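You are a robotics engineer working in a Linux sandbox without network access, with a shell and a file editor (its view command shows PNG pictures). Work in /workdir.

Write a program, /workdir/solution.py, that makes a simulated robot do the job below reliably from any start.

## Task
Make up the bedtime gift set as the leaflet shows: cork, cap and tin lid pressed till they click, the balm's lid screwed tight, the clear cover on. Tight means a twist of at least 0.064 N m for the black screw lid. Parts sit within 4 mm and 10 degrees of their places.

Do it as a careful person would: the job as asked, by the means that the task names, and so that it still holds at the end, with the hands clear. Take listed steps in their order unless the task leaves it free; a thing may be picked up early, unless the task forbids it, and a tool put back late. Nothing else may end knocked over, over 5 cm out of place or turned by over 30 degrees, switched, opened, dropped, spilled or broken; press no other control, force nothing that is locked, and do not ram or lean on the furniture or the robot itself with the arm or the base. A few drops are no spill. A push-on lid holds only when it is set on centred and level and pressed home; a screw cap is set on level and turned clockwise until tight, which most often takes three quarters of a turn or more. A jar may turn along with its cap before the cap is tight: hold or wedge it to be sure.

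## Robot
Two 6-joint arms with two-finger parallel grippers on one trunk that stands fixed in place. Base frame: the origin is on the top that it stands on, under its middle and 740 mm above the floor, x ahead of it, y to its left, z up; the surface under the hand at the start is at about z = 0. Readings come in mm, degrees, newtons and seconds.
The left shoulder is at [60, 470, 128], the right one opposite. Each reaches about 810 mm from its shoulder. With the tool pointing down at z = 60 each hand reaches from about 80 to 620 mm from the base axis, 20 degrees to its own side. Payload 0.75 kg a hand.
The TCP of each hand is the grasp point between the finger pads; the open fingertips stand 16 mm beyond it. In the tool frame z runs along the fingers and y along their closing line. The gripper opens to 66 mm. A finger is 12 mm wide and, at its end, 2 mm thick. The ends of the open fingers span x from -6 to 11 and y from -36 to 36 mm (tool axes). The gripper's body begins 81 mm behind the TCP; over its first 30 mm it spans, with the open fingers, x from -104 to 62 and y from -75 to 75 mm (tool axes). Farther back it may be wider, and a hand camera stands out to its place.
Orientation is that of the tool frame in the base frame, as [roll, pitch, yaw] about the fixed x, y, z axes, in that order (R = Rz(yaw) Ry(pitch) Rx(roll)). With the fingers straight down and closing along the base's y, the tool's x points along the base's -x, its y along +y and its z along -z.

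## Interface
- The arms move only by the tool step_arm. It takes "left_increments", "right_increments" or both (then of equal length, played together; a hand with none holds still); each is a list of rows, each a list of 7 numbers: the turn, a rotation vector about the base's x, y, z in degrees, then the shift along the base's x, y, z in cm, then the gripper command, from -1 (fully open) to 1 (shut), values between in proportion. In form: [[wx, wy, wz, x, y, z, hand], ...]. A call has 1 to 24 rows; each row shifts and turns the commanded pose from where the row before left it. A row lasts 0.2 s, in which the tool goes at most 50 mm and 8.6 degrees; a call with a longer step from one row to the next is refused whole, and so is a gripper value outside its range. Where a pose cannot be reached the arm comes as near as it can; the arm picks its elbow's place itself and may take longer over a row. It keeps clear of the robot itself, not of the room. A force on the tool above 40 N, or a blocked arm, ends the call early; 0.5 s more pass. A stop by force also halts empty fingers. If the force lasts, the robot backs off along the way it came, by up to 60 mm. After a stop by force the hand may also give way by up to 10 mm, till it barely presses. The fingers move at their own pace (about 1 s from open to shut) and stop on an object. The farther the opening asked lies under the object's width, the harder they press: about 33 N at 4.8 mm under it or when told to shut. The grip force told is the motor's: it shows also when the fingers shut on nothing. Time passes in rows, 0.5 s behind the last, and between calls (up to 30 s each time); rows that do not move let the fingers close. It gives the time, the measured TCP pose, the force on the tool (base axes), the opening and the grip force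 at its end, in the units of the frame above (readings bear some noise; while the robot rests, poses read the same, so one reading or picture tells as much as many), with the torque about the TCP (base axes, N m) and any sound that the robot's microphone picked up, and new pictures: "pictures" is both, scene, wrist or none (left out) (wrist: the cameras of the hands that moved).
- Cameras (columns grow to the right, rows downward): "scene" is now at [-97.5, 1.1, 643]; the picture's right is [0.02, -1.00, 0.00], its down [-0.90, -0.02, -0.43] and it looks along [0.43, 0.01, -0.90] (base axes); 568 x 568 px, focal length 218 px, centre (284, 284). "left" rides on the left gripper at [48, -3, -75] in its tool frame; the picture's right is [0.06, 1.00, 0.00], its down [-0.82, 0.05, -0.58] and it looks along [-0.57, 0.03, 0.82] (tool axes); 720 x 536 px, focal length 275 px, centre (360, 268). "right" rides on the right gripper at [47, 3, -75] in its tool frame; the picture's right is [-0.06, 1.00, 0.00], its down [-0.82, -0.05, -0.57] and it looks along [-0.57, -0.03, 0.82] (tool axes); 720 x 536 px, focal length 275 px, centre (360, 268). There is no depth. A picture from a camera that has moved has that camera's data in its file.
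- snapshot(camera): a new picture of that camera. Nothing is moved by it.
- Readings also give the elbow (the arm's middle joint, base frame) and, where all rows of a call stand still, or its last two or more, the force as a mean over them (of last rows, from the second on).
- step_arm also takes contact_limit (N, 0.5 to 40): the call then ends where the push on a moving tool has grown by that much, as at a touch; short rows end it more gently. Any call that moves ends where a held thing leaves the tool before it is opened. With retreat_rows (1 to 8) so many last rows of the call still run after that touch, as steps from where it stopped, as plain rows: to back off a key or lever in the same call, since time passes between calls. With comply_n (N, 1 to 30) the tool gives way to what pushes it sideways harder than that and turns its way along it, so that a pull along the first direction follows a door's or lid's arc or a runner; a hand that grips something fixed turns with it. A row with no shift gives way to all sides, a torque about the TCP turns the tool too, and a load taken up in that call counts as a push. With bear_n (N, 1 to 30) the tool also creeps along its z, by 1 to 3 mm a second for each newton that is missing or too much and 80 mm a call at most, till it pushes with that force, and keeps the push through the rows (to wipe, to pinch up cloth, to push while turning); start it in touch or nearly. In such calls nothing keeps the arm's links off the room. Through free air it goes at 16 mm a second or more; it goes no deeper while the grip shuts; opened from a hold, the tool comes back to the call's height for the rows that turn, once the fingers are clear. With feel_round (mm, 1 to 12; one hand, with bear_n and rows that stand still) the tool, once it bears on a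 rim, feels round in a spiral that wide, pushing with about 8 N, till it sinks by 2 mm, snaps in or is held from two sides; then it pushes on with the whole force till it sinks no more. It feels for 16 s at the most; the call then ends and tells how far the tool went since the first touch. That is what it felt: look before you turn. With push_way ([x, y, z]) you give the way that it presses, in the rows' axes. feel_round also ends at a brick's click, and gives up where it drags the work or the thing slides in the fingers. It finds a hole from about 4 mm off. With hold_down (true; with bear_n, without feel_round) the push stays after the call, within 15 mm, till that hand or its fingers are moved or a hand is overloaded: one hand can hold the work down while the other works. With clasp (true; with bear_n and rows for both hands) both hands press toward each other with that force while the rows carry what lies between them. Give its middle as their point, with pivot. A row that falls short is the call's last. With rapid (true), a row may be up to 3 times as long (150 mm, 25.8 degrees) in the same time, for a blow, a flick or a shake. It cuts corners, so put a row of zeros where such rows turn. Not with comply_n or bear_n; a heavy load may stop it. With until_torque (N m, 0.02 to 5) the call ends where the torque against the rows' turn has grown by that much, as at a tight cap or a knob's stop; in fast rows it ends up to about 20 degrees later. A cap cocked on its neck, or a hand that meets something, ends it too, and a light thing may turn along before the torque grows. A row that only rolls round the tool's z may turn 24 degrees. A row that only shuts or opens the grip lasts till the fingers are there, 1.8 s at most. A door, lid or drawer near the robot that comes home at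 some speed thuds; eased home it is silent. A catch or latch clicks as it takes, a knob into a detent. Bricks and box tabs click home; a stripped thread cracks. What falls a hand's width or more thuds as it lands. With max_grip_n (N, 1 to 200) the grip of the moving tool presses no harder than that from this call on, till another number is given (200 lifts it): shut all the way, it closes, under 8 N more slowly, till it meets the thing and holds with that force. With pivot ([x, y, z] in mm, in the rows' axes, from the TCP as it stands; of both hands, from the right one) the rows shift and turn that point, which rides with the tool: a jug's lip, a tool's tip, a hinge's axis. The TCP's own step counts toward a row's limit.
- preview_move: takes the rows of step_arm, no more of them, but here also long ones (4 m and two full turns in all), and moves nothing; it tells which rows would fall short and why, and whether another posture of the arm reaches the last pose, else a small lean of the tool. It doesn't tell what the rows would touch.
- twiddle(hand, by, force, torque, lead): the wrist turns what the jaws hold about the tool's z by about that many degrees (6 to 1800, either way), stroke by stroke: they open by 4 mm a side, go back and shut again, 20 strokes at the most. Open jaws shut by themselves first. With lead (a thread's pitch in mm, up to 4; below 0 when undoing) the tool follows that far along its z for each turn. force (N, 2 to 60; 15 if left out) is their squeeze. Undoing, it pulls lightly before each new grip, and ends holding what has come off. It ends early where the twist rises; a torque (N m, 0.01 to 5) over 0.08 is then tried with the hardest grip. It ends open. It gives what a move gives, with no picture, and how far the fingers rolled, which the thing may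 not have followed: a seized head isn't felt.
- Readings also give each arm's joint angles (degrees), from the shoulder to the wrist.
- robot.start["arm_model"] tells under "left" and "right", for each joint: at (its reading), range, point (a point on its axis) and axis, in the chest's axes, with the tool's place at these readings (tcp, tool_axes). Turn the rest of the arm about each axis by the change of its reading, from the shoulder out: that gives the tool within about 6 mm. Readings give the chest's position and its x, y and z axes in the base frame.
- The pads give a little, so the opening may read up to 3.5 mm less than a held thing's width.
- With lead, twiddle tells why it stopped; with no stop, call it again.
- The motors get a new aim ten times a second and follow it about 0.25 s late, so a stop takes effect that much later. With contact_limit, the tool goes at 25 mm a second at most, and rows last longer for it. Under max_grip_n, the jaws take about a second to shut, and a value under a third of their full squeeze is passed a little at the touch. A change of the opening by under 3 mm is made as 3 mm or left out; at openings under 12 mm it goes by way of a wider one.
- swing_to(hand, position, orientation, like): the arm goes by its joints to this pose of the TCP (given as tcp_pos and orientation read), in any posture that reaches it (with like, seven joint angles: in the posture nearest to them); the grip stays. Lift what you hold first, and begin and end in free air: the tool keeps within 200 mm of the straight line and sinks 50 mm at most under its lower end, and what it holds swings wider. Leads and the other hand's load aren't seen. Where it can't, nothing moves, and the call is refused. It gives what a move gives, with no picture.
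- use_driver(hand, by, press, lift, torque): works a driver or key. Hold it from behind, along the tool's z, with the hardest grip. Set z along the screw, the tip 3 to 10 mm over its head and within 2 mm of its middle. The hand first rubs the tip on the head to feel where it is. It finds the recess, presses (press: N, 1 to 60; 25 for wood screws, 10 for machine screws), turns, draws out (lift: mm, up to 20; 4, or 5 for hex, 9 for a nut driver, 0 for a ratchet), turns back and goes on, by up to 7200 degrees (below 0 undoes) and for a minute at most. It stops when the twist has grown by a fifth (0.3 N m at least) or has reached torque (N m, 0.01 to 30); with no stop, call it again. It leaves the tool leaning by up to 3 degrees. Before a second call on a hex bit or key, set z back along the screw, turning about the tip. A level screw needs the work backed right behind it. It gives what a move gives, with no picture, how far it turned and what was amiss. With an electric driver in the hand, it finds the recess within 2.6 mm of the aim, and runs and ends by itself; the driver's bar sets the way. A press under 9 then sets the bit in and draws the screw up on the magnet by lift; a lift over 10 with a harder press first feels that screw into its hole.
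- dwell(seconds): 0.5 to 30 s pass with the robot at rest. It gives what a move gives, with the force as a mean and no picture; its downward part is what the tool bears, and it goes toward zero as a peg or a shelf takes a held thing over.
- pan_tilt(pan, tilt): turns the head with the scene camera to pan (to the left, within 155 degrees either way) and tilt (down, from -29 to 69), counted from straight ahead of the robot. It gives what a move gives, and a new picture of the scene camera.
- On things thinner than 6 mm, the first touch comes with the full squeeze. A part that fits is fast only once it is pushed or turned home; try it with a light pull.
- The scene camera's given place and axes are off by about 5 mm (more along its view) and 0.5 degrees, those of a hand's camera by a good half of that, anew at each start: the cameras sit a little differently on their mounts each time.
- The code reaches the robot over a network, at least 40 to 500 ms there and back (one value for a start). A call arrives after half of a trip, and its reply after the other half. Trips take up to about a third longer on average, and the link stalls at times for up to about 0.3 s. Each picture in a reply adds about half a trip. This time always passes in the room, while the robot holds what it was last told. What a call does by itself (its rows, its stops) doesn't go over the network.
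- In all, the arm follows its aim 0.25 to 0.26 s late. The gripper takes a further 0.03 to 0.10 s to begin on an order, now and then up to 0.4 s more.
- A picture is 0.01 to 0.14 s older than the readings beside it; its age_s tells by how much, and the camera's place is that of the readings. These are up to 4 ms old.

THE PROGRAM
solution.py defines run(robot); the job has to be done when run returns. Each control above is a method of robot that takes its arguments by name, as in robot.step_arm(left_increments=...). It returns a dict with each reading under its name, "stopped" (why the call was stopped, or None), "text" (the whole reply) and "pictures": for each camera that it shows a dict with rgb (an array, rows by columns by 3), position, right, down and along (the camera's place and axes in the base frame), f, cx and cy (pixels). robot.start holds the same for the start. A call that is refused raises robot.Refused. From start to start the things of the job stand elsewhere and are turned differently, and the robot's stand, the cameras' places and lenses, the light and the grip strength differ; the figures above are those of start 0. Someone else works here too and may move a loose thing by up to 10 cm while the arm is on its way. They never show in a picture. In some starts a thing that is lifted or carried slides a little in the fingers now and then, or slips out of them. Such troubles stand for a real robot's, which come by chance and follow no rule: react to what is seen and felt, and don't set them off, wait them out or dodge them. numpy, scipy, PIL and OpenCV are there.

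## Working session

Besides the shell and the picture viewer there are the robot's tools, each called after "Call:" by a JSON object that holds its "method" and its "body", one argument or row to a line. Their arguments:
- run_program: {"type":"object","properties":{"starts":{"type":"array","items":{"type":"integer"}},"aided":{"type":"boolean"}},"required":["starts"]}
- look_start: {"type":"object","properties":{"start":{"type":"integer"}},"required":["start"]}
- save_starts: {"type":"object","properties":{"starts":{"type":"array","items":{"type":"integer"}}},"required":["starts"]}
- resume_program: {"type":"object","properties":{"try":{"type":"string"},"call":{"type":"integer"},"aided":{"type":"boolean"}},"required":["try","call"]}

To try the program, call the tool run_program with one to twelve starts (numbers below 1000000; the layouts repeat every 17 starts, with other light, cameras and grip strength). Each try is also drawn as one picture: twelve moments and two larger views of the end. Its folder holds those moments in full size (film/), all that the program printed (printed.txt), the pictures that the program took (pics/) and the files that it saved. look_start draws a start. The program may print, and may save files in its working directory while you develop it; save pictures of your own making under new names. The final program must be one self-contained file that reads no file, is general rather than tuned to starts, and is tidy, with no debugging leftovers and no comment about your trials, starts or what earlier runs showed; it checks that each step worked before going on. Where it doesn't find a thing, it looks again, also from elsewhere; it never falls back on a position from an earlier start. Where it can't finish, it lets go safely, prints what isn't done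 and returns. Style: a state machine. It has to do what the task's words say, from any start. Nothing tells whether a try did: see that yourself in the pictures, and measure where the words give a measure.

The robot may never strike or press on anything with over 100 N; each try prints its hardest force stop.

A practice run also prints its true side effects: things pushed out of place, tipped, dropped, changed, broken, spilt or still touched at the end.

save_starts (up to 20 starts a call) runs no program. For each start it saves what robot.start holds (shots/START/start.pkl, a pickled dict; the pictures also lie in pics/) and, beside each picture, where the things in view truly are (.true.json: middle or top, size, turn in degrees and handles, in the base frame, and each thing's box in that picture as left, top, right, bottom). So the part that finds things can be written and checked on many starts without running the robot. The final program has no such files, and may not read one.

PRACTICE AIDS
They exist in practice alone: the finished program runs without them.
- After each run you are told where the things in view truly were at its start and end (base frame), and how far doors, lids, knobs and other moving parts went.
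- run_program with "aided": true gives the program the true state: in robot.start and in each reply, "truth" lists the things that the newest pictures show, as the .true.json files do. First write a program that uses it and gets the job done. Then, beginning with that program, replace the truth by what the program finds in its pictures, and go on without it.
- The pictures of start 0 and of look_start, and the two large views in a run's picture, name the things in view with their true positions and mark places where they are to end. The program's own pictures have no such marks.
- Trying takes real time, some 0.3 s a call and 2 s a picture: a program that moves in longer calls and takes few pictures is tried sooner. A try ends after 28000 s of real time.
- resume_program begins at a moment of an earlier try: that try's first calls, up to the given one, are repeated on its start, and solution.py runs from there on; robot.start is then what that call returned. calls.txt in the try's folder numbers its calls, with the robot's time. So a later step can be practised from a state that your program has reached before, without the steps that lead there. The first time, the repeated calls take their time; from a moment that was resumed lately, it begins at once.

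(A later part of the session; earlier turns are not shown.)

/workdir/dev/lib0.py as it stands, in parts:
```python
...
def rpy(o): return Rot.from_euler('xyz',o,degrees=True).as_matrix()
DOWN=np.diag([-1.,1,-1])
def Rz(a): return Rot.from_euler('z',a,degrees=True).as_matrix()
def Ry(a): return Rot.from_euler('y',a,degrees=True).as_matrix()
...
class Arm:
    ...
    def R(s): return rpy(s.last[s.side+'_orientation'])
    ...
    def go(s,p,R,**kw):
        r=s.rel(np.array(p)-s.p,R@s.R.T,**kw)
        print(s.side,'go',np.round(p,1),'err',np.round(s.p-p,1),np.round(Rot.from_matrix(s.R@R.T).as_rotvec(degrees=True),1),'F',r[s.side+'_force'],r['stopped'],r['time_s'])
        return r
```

```bash
cd /workdir; ls runs/003_start0 runs/003_start0/pics; head -60 runs/003_start0/printed.txt | tail -42; cat runs/003_start0/calls.txt; python3 -c "
from PIL import Image
import glob
fs=sorted(glob.glob('runs/003_start0/pics/*left.png'))[1:]
W=Image.new('RGB',(720*3,536*3))
for i,f in enumerate(fs): W.paste(Image.open(f).rotate(180),((i%3)*720,(i//3)*536))
W.save('tmp/a.png')"
```

```text
runs/003_start0:
calls.txt
film
film.png
pics
printed.txt
solution.py

runs/003_start0/pics:
000_left.json
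000_left.png
000_right.json
000_right.png
000_scene.json
000_scene.png
010_scene.json
010_scene.png
011_left.json
011_left.png
012_left.json
012_left.png
014_left.json
014_left.png
015_left.json
015_left.png
016_left.json
016_left.png
018_left.json
018_left.png
019_left.json
019_left.png
020_left.json
020_left.png
021_left.json
021_left.png
chest axes: [[1.0, 0.0, 0.0], [0.0, 1.0, 0.0], [0.0, 0.0, 1.0]]
head pan, tilt: [1.0, 64.8]
time_s: 1.1
left_tcp_pos: [289.6, 5.1, 216.4]
left_orientation: [179.2, -0.5, 179.8]
left_force: [4.3, -9.4, 6.4]
left_mean force: [4.28, -9.31, 5.62]
left_wrist_torque: [0.32, 0.06, 0.03]
left_grip_width: 66.1
left_gripper_force: 0.1
left_joint angles: [63.7, 39.7, 0.0, 31.9, 0.1, 109.4, 63.5]
left_elbow: [164.8, 256.8, 320.9]
right_tcp_pos: [377.6, -313.2, 262.2]
right_orientation: [-179.8, -0.3, -179.9]
right_force: [-0.6, 0.2, -0.5]
right_mean force: [-0.45, -0.25, -0.27]
right_wrist_torque: [-0.1, 0.05, 0.04]
right_grip_width: 66.1
right_gripper_force: 0.2
right_joint angles: [26.3, -0.4, 0.0, 84.0, 0.0, 96.8, 26.1]
right_elbow: [111.9, -444.0, 428.2]
left joints allow a turn about the tool's z of: [230.0, -110.0]
chest position: [0.1, -0.1, 128.0]
chest axes: [[1.0, 0.0, 0.0], [0.0, 1.0, 0.0], [0.0, 0.0, 1.0]]
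head pan, tilt: [1.0, 64.8]
dict_keys(['stopped', 'text', 'time_s', 'left_tcp_pos', 'left_orientation', 'left_force', 'left_mean force', 'left_wrist_torque', 'left_grip_width', 'left_gripper_force', 'left_joint angles', 'left_elbow', 'right_tcp_pos', 'right_orientation', 'right_force', 'right_mean force', 'right_wrist_torque', 'right_grip_width', 'right_gripper_force', 'right_joint angles', 'right_elbow', "left joints allow a turn about the tool's z of", 'chest position', 'chest axes', 'head pan, tilt', 'truth', 'pictures'])
[289.7   5.1 216.2] 2.3
[289.7   5.2 216.1] 3.6
[289.7   5.2 216. ] 4.8
left go [300 200 300] err [ 4.2 -3.7  1.1] [0.1 0.4 0.1] F [9.0, -10.7, 7.1] None 7.2
left go [300 200 300] err [-0.8  2.7  0.7] [0.1 0.3 0.1] F [9.1, -10.9, 8.9] None 8.2
left go [300 200 300] err [-1.6  1.2  0.7] [ 0.   0.1 -0.2] F [5.5, -6.3, 3.7] None 9.3
right go [ 300 -350  300] err [ 5.4  2.9 -1. ] [-0.2  0.3  0.1] F [9.1, 3.2, 6.6] None 10.9
left go [560  90 300] err [-4.1  0.9  0.1] [ 0.3 -0.3 -1.2] F [-13.8, 15.3, -7.5] None 15.8
left go [520  90 210] err [  4.2  -1.  -18.2] [ 1.1  0.8 -0. ] F [11.4, -15.2, 1.7] None 17.9
left go [480  90 130] err [-2.   3.3  3.6] [ 0.  -0.2  0.1] F [9.1, -13.2, -1.7] None 19.9
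left go [560 -30 300] err [-25.6  36.4 -35.6] [-1.8 -1.4 -0.3] F [-4.9, 9.2, -0.8] None 22.1
left go [520 -30 210] err [ 6.4 20.7 21.6] [-0.8 -0.5 -0.2] F [-0.5, 1.9, 0.8] None 23.6
left go [480 -30 130] err [  0.6   1.1 -12.7] [1.2 0.7 0.3] F [4.8, -9.6, -0.5] None 25.8
left go [ 560 -130  300] err [ -65.2   79.4 -131.4] [-0.2 -0.3 -0.2] F [-3.5, 6.8, 0.9] None 27.4
left go [ 520 -130  210] err [-25.2  79.8 -43.6] [ 0.1 -0.1 -0.2] F [-2.6, 5.1, 2.8] None 28.5
left go [ 480 -130  130] err [14.9 80.  36. ] [ 0.1 -0.1 -0. ] F [-1.1, 3.8, 3.0] None 29.7
1 1.1 s step_arm
2 2.3 s step_arm
3 3.6 s step_arm
4 4.8 s step_arm
5 7.2 s step_arm
6 8.2 s step_arm
7 9.3 s step_arm
8 10.9 s step_arm
9 12.4 s pan_tilt
10 15.8 s step_arm
11 17.9 s step_arm
12 19.9 s step_arm
13 22.1 s step_arm
14 23.6 s step_arm
15 25.8 s step_arm
16 27.4 s step_arm
17 28.5 s step_arm
18 29.7 s step_arm
```

View /workdir/tmp/a.png

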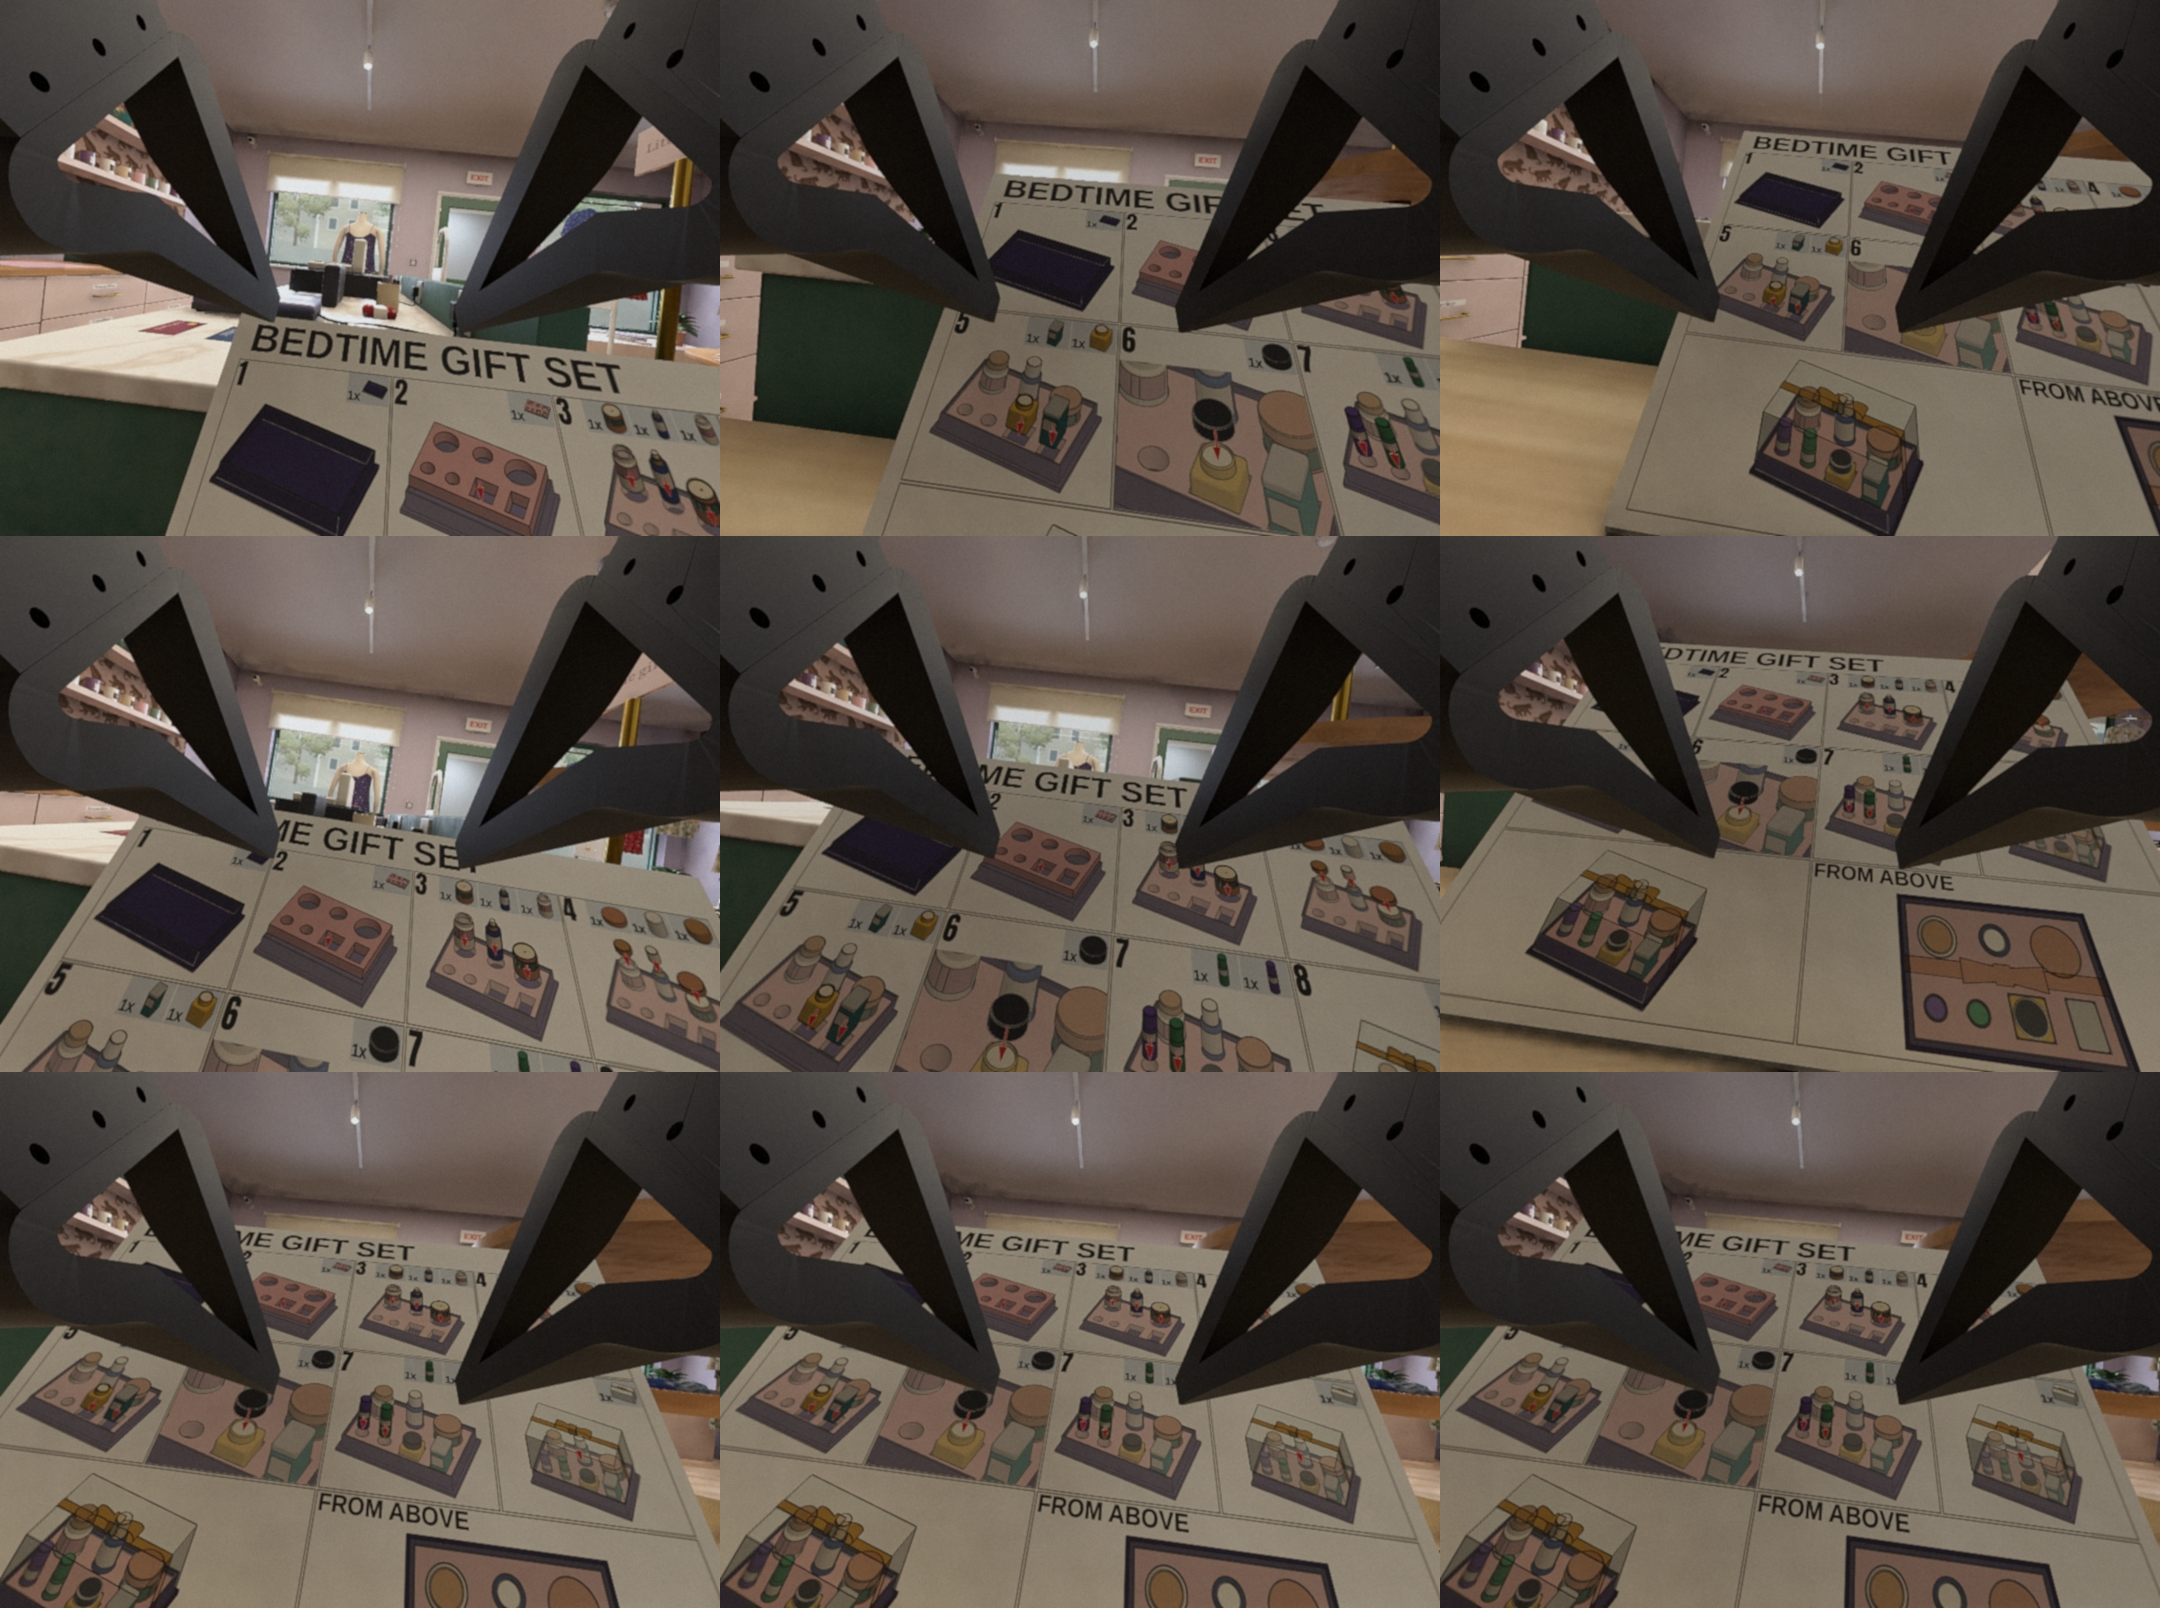

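```bash
cd /workdir
cat dev/lib0.py > solution.py; cat >> solution.py <<'E'
def run(robot):
    L=Arm(robot,'left'); R=Arm(robot,'right')
    log=[]
    def shot(A,p,Rm):
        A.go(p,Rm,hold=1); r=A.go(p,Rm,hold=2,pictures='wrist'); log.append((A.side,r))
    shot(L,[330,330,260],DOWN)
    print(L.last['truth'])
    shot(L,[280,390,120],DOWN)
    shot(L,[270,390,70],Rz(-18)@DOWN)
    shot(L,[300,350,200],Rz(-18)@DOWN)
    shot(L,[400,335,180],Rz(-18)@DOWN)
    shot(L,[400,335,180],Rz(72)@DOWN)
    shot(L,[290,370,180],Rz(-18)@Ry(-30)@DOWN)
    shot(L,[290,370,140],Rz(-18)@Ry(-50)@DOWN)
    L.go([290,370,250],DOWN)
    shot(R,[370,-358,220],DOWN)
    shot(R,[440,-400,140],DOWN)
    shot(R,[440,-310,140],DOWN)
    shot(R,[300,-400,120],DOWN)
    shot(R,[300,-300,120],DOWN)
    shot(R,[270,-370,110],Ry(-40)@DOWN)
    shot(R,[320,-370,130],Ry(-40)@DOWN)
    R.go([320,-300,200],DOWN)
    shot(R,[340,-73,160],DOWN)
    shot(R,[350,-130,70],DOWN)
    shot(R,[220,-150,70],Ry(-30)@DOWN)
    pickle.dump(log,open('log.pkl','wb'))
E
```

```text
(no output)
```

Call:
{"method": "run_program", "body": {
  "starts": [0],
  "aided": true
}}

```text
start 0: the program ran to its end; ended at 72 s after 38 calls; force stops 0; side effects: none; picture: runs/004_start0/film.png
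truly, at the start (base frame, mm): purple gift box base middle [304.0, -73.0, 17.0], turned -82.0 degrees; pink foam insert middle [242.0, 387.0, 22.0], turned -108.0 degrees; bath salts jar middle [410.0, -458.0, 44.0], turned -99.0 degrees; pillow mist bottle middle [424.0, -374.0, 57.0], turned -99.0 degrees; travel candle tin middle [432.0, -294.0, 36.0], turned -99.0 degrees; purple roll-on oil middle [276.0, -441.0, 47.0], turned -99.0 degrees; green roll-on oil middle [369.0, -274.0, 47.0], turned -99.0 degrees; square balm jar middle [350.0, -402.0, 35.0], turned -91.0 degrees; teal tea caddy middle [359.0, -336.0, 42.0], turned -105.0 degrees; clear gift cover middle [401.0, 334.0, 73.0], turned -108.0 degrees; cork stopper middle [212.0, -425.0, 22.0], turned 81.0 degrees; white spray cap middle [231.0, -312.0, 25.0], turned 81.0 degrees; copper tin lid middle [304.0, -268.0, 18.0], turned 81.0 degrees; black screw lid middle [283.0, -366.0, 19.0], turned 81.0 degrees; gift goods board middle [325.0, -358.0, 6.0], turned -99.0 degrees; gift set leaflet middle [604.0, -33.0, 133.0], turned -90.0 degrees
truly, at the end (base frame, mm): purple gift box base middle [304.0, -73.0, 17.0], turned -82.0 degrees; pink foam insert middle [242.0, 387.0, 22.0], turned -108.0 degrees; bath salts jar middle [410.0, -458.0, 44.0], turned -99.0 degrees; pillow mist bottle middle [424.0, -374.0, 57.0], turned -99.0 degrees; travel candle tin middle [432.0, -294.0, 36.0], turned -99.0 degrees; green roll-on oil middle [369.0, -274.0, 47.0], turned -99.0 degrees; square balm jar middle [350.0, -402.0, 35.0], turned -91.0 degrees; teal tea caddy middle [359.0, -336.0, 42.0], turned -105.0 degrees; clear gift cover middle [401.0, 334.0, 73.0], turned -108.0 degrees; cork stopper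 middle [212.0, -425.0, 22.0], turned 81.0 degrees; white spray cap middle [231.0, -312.0, 25.0], turned 81.0 degrees; copper tin lid middle [304.0, -268.0, 18.0], turned 81.0 degrees; black screw lid middle [283.0, -366.0, 19.0], turned 81.0 degrees; gift packaging board middle [325.0, 360.0, 6.0], turned -108.0 degrees; gift goods board middle [325.0, -358.0, 6.0], turned -99.0 degrees; gift set leaflet middle [604.0, -33.0, 133.0], turned -90.0 degrees
 22.4
left go [400 335 180] err [ 2.5 -2.1 -2. ] [0.4 0.6 0.3] F [7.8, -3.8, 3.9] None 23.8
left go [290 370 180] err [-0.4  1.1  2.9] [-0.7  1.7 -0.9] F [6.8, -4.5, 4.8] None 27.8
left go [290 370 180] err [ 0.   0.6 -0.1] [-0.2 -0.3 -0.2] F [7.9, -2.6, 4.6] None 29.2
left go [290 370 140] err [ 0.2  1.2 -0.3] [ 0.2 -0.1  0.4] F [7.7, -4.3, 2.4] None 31.0
left go [290 370 140] err [-0.8 -0.8 -0.5] [ 0.1 -0.  -0.2] F [6.0, -5.3, 1.9] None 32.4
left go [290 370 250] err [-0.8  1.8  1.3] [ 0.1 -0.5 -0.4] F [-7.4, 2.2, -7.6] None 35.1
right go [ 370 -358  220] err [ 0.6  1.5 -3.4] [-0.4  1.1  0.1] F [9.8, 4.7, 4.7] None 36.7
right go [ 370 -358  220] err [-0.2  0.2 -0.1] [ 0.1 -0.1  0. ] F [10.3, 4.3, 4.4] None 38.1
right go [ 440 -400  140] err [-5.4 -2.5  4.6] [ 0.4 -0.9  0.1] F [-8.9, -1.7, -0.8] None 40.1
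right go [ 440 -400  140] err [ 1.1 -1.  -1. ] [ 0.3 -0.2 -0.2] F [-11.4, -2.9, -3.6] None 41.5
right go [ 440 -310  140] err [-0.4  0.1  0.9] [ 0.1 -0.1  0. ] F [-11.4, -5.9, -4.0] None 43.5
right go [ 440 -310  140] err [ 0.1  0.2 -0.2] [-0.1  0.1  0. ] F [-11.3, -5.2, -3.6] None 45.0
right go [ 300 -400  120] err [ 4.4  1.5 -0.5] [-0.3  0.8 -0.1] F [10.0, 4.4, 2.1] None 47.3
right go [ 300 -400  120] err [-0.5 -0.5  0.2] [ 0.  -0.3 -0. ] F [9.9, 2.6, 2.1] None 48.8
right go [ 300 -300  120] err [-3.6 -3.5  0.3] [-0.1 -0.7 -0.1] F [-7.9, -7.0, -2.5] None 50.7
right go [ 300 -300  120] err [ 0.3  2.1 -0.3] [ 0.1 -0.3  0.2] F [-7.3, -4.7, -4.2] None 52.2
right go [ 270 -370  110] err [2.  1.1 2.2] [-0.3  0.5  0. ] F [5.8, 5.2, 1.5] None 54.5
right go [ 270 -370  110] err [-0.4  1.1 -0.4] [-0.  -0.2 -0.1] F [3.8, 8.5, 0.8] None 55.9
right go [ 320 -370  130] err [-2.8 -3.2 -2.3] [ 0.1 -0.  -0. ] F [-8.5, -3.0, -1.8] None 57.5
right go [ 320 -370  130] err [0.6 0.9 1.1] [ 0.3 -0.2  0.2] F [-4.2, -7.0, -3.5] None 58.9
right go [ 320 -300  200] err [0.9 1.8 0.1] [-0.1 -0.3  0.1] F [-8.2, -4.6, -5.3] None 61.1
right go [340 -73 160] err [ 2.1 -2.2 -2.1] [-0.4  0.5 -0.1] F [-9.9, -14.3, -5.7] None 63.7
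right go [340 -73 160] err [ 0.   0.1 -1.8] [-0.4  0.3 -0.1] F [-8.1, -12.9, -4.7] None 65.1
right go [ 350 -130   70] err [-2.   1.1 -9.9] [-0.9  0.7  0. ] F [9.4, 12.4, -0.6] None 67.0
right go [ 350 -130   70] err [-0.1 -0.1  0. ] [ 0.2 -0.1  0.1] F [7.4, 9.1, -2.0] None 68.5
right go [ 220 -150   70] err [ 2.6 -0.8  8.9] [ 0.4 -0.9  0.9] F [3.8, 9.7, -2.8] None 70.8
right go [ 220 -150   70] err [-0.3 -0.5  7.8] [ 1.  -0.5 -0.2] F [-0.5, 0.7, 4.8] None 72.2
```

```bash
cd /workdir; cat > dev/mont.py <<'E'
import sys,numpy as np
from PIL import Image,ImageDraw
# usage: mont.py out cols crop(l,t,r,b|-) scale gamma files...
out,cols,crop,sc,gam=sys.argv[1:6]; cols=int(cols); sc=float(sc); gam=float(gam)
ims=[]
for f in sys.argv[6:]:
    im=Image.open(f).convert('RGB')
    if crop!='-': im=im.crop(tuple(map(int,crop.split(','))))
    im=im.resize((int(im.width*sc),int(im.height*sc)),Image.LANCZOS)
    if gam!=1: im=Image.fromarray((255*(np.array(im)/255.)**gam).astype(np.uint8))
    ImageDraw.Draw(im).text((3,3),f.split('/')[-1],fill=(0,255,255))
    ims.append(im)
w=max(i.width for i in ims);h=max(i.height for i in ims)
W=Image.new('RGB',(w*cols,h*((len(ims)+cols-1)//cols)))
for i,im in enumerate(ims): W.paste(im,((i%cols)*w,(i//cols)*h))
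W.save(out)
E
ls runs/004_start0/pics/*.png | tr '\n' ' '; python3 dev/mont.py tmp/a.png 2 0,0,720,400 1 0.7 $(ls runs/004_start0/pics/*left.png | tail -8); grep -o "{'name': 'clear[^}]*}" runs/004_start0/printed.txt
```

```text
runs/004_start0/pics/000_left.png runs/004_start0/pics/000_right.png runs/004_start0/pics/000_scene.png runs/004_start0/pics/002_left.png runs/004_start0/pics/005_left.png runs/004_start0/pics/007_left.png runs/004_start0/pics/010_left.png runs/004_start0/pics/012_left.png runs/004_start0/pics/015_left.png runs/004_start0/pics/018_left.png runs/004_start0/pics/020_left.png runs/004_start0/pics/024_right.png runs/004_start0/pics/027_right.png runs/004_start0/pics/029_right.png runs/004_start0/pics/032_right.png runs/004_start0/pics/034_right.png runs/004_start0/pics/037_right.png runs/004_start0/pics/039_right.png runs/004_start0/pics/043_right.png runs/004_start0/pics/046_right.png runs/004_start0/pics/048_right.png {'name': 'clear gift cover', 'centre': [401.0, 334.0, 73.0], 'size': [214.0, 144.0, 121.0], 'yaw': -108.0, 'tilt': 0, 'foot_top_z': [12.0, 133.0]}
```

View /workdir/tmp/a.png

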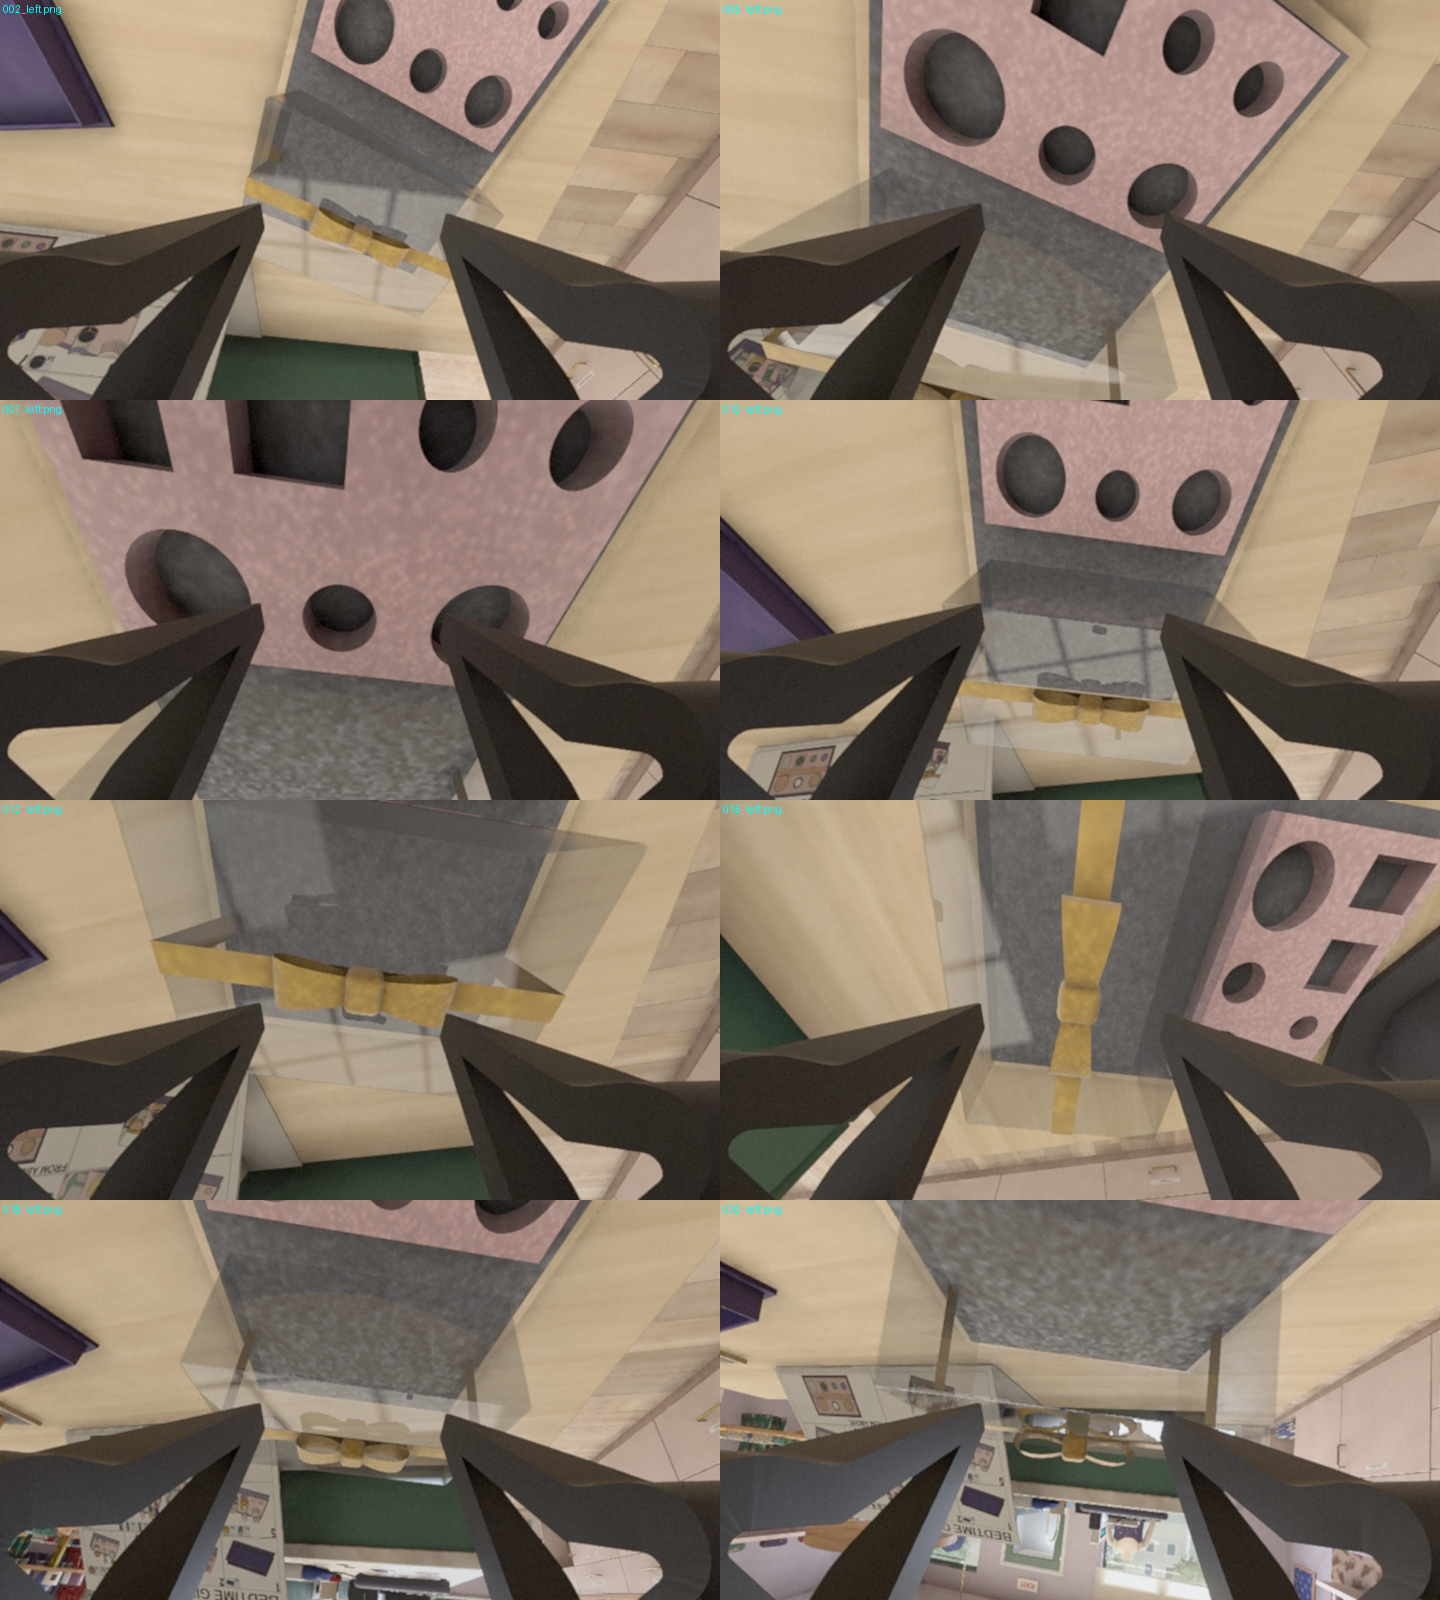

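```bash
cd /workdir; python3 dev/mont.py tmp/a.png 2 0,0,720,320 1 0.9 $(ls runs/004_start0/pics/*right.png | tail -10)
```

```text
(no output)
```

View /workdir/tmp/a.png

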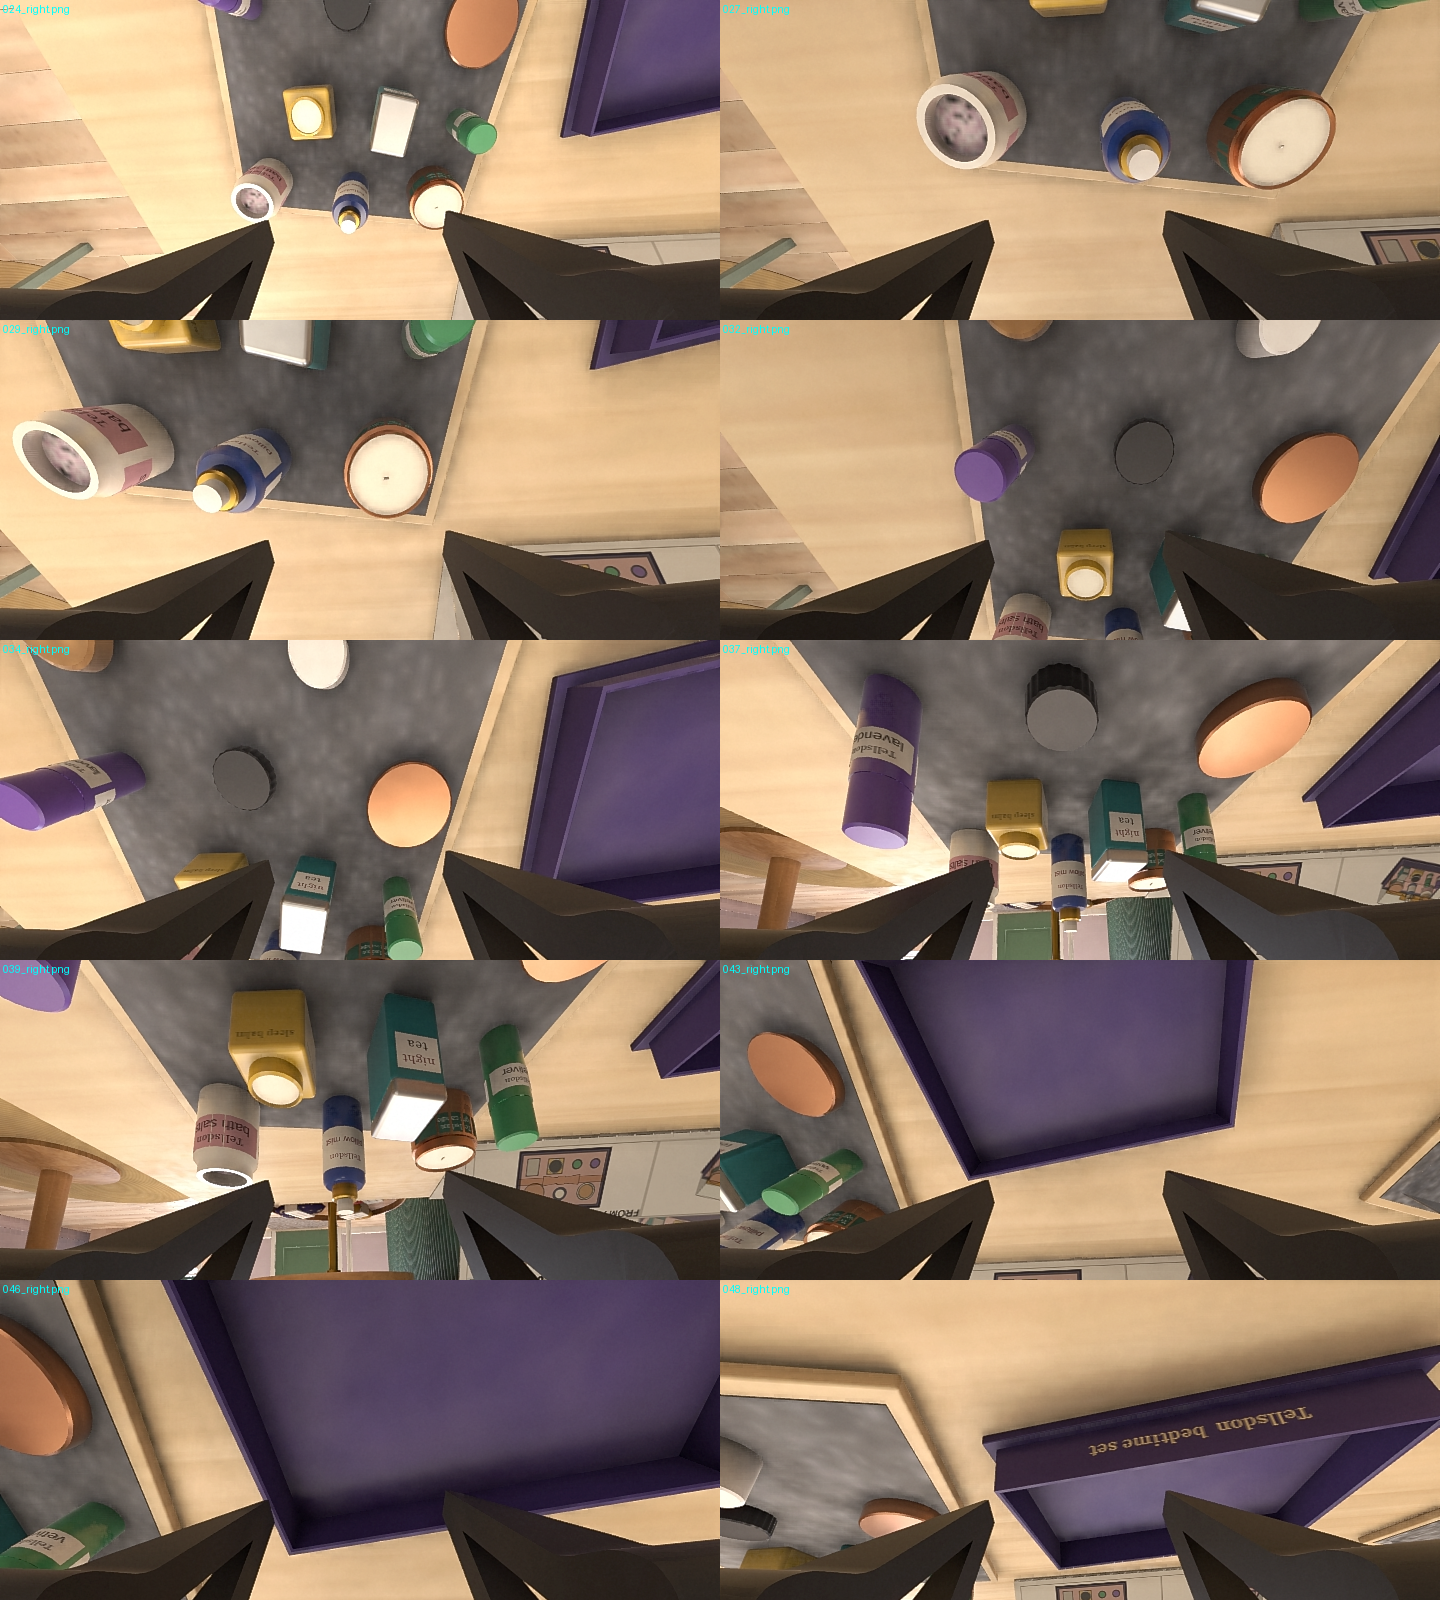

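```bash
cd /workdir; cat dev/lib0.py | sed 's/^        print(s.side.*$//' > dev/lib1.py; cat dev/lib1.py > solution.py; cat >> solution.py <<'E'
def run(robot):
    L=Arm(robot,'left'); R=Arm(robot,'right')
    log=[]
    def strip(r): return {k:v for k,v in r.items() if k not in('truth','text')}
    def rel(A,dp,dR=None,**k):
        r=A.rel(dp,dR,**k); log.append((A.side,np.array(dp,float),dR,strip(r)))
    rel(L,np.array([300,300,250])-L.p)
    rel(R,np.array([320,-73,200])-R.p)
    rel(R,[0,0,-80])
    for ax in range(3):
        for sg,n in ((1,10),(-1,20),(1,10)):
            for i in range(n):
                d=np.zeros(3); d[ax]=sg*1.5
                rel(R,d)
    for M in (Rx,Ry,Rz):
        for sg,n in ((1,5),(-1,10),(1,5)):
            for i in range(n):
                rel(R,[0,0,0],M(sg*0.6))
    rel(R,[0,0,-30])
    for i in range(4):
        r=robot.dwell(seconds=3); log.append(('right',np.zeros(3),None,strip(r)))
    rng=np.random.default_rng(0)
    for i in range(30):
        d=rng.normal(size=3)*6
        rel(R,d); rel(R,-d)
    pickle.dump(log,open('log.pkl','wb'))
E
```

```text
(no output)
```

Call:
{"method": "run_program", "body": {
  "starts": [0]
}}

```text
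start 0: the program ran to its end; ended at 266 s after 248 calls; force stops 0; side effects: none; picture: runs/005_start0/film.png
truly, at the start (base frame, mm): purple gift box base middle [304.0, -73.0, 17.0], turned -82.0 degrees; pink foam insert middle [242.0, 387.0, 22.0], turned -108.0 degrees; bath salts jar middle [410.0, -458.0, 44.0], turned -99.0 degrees; pillow mist bottle middle [424.0, -374.0, 57.0], turned -99.0 degrees; travel candle tin middle [432.0, -294.0, 36.0], turned -99.0 degrees; purple roll-on oil middle [276.0, -441.0, 47.0], turned -99.0 degrees; green roll-on oil middle [369.0, -274.0, 47.0], turned -99.0 degrees; square balm jar middle [350.0, -402.0, 35.0], turned -91.0 degrees; teal tea caddy middle [359.0, -336.0, 42.0], turned -105.0 degrees; clear gift cover middle [401.0, 334.0, 73.0], turned -108.0 degrees; cork stopper middle [212.0, -425.0, 22.0], turned 81.0 degrees; white spray cap middle [231.0, -312.0, 25.0], turned 81.0 degrees; copper tin lid middle [304.0, -268.0, 18.0], turned 81.0 degrees; black screw lid middle [283.0, -366.0, 19.0], turned 81.0 degrees; gift goods board middle [325.0, -358.0, 6.0], turned -99.0 degrees; gift set leaflet middle [604.0, -33.0, 133.0], turned -90.0 degrees
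truly, at the end (base frame, mm): purple gift box base middle [304.0, -73.0, 17.0], turned -82.0 degrees; pink foam insert middle [242.0, 387.0, 22.0], turned -108.0 degrees; bath salts jar middle [410.0, -458.0, 44.0], turned -99.0 degrees; pillow mist bottle middle [424.0, -374.0, 57.0], turned -99.0 degrees; travel candle tin middle [432.0, -294.0, 36.0], turned -99.0 degrees; purple roll-on oil middle [276.0, -441.0, 47.0], turned -99.0 degrees; green roll-on oil middle [369.0, -274.0, 47.0], turned -99.0 degrees; square balm jar middle [350.0, -402.0, 35.0], turned -91.0 degrees; teal tea caddy middle [359.0, -336.0, 42.0], turned -105.0 degrees; clear gift cover middle [401.0, 334.0, 73.0], turned -108.0 degrees; cork stopper middle [212.0, -425.0, 22.0], turned 81.0 degrees; white spray cap middle [231.0, -312.0, 25.0], turned 81.0 degrees; copper tin lid middle [304.0, -268.0, 18.0], turned 81.0 degrees; black screw lid middle [283.0, -366.0, 19.0], turned 81.0 degrees; gift packaging board middle [325.0, 360.0, 6.0], turned -108.0 degrees; gift set leaflet middle [604.0, -33.0, 133.0], turned -90.0 degrees
```

```bash
cd /workdir; python3 -c "import matplotlib; print(matplotlib.__version__)"; which gcc; cat > dev/plot.py <<'E'
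import numpy as np,cv2
COL=[(0,0,255),(0,150,0),(255,0,0),(0,150,200),(200,0,200),(150,150,0),(0,0,0)]
def panel(series,title='',w=1200,h=220):
    im=np.full((h,w,3),255,np.uint8)
    al=np.concatenate([np.ravel(s) for s in series]); lo,hi=np.nanmin(al),np.nanmax(al); hi+=1e-9
    for t in np.linspace(lo,hi,5):
        y=int(h-10-(t-lo)/(hi-lo)*(h-25)); cv2.line(im,(45,y),(w,y),(220,220,220)); cv2.putText(im,f'{t:.2f}',(0,y+4),0,0.4,(0,0,0))
    for s,c in zip(series,COL*3):
        x=np.linspace(50,w-5,len(s)); y=h-10-(np.array(s)-lo)/(hi-lo)*(h-25)
        cv2.polylines(im,[np.int32(np.c_[x,y]*16)],False,c,1,cv2.LINE_AA,4)
    cv2.putText(im,title,(60,12),0,0.45,(0,0,0))
    return im
def save(ps,f='tmp/a.png'): cv2.imwrite(f,np.vstack(ps))
E
cat > dev/an1.py <<'E'
import pickle,sys,numpy as np
sys.path.insert(0,'dev')
from lib1 import *
from plot import *
log=pickle.load(open('runs/005_start0/log.pkl','rb'))[1:]
st=pickle.load(open('shots/0/start.pkl','rb'))
c=np.array(st['right_tcp_pos']); Rc=rpy(st['right_orientation'])
C=[];P=[];W=[];WC=[];J=[];F=[]
for s,dp,dR,r in log:
    c=c+dp
    if dR is not None: Rc=dR@Rc
    C.append(c);P.append(r['right_tcp_pos']);J.append(r['right_joint angles']);F.append(r['right_force'])
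    W.append(Rot.from_matrix(rpy(r['right_orientation'])@DOWN.T).as_rotvec(degrees=True)); WC.append(Rot.from_matrix(Rc@DOWN.T).as_rotvec(degrees=True))
C,P,W,WC,J,F=map(np.array,(C,P,W,WC,J,F))
o=np.array([320,-73,120])
save([panel(list((C-o)[1:].T),'cmd'),panel(list((P-o)[1:].T),'meas'),panel(list((P-C)[1:].T),'err'),panel(list((W-WC)[1:].T),'rot err'),panel(list(F[1:].T),'F')])
E
python3 dev/an1.py
```

```text
Traceback (most recent call last):
  File "<string>", line 1, in <module>
    import matplotlib; print(matplotlib.__version__)
    ^^^^^^^^^^^^^^^^^
ModuleNotFoundError: No module named 'matplotlib'
which: no gcc in (/usr/local/sbin:/usr/local/bin:/usr/sbin:/usr/bin:/sbin:/bin)
```

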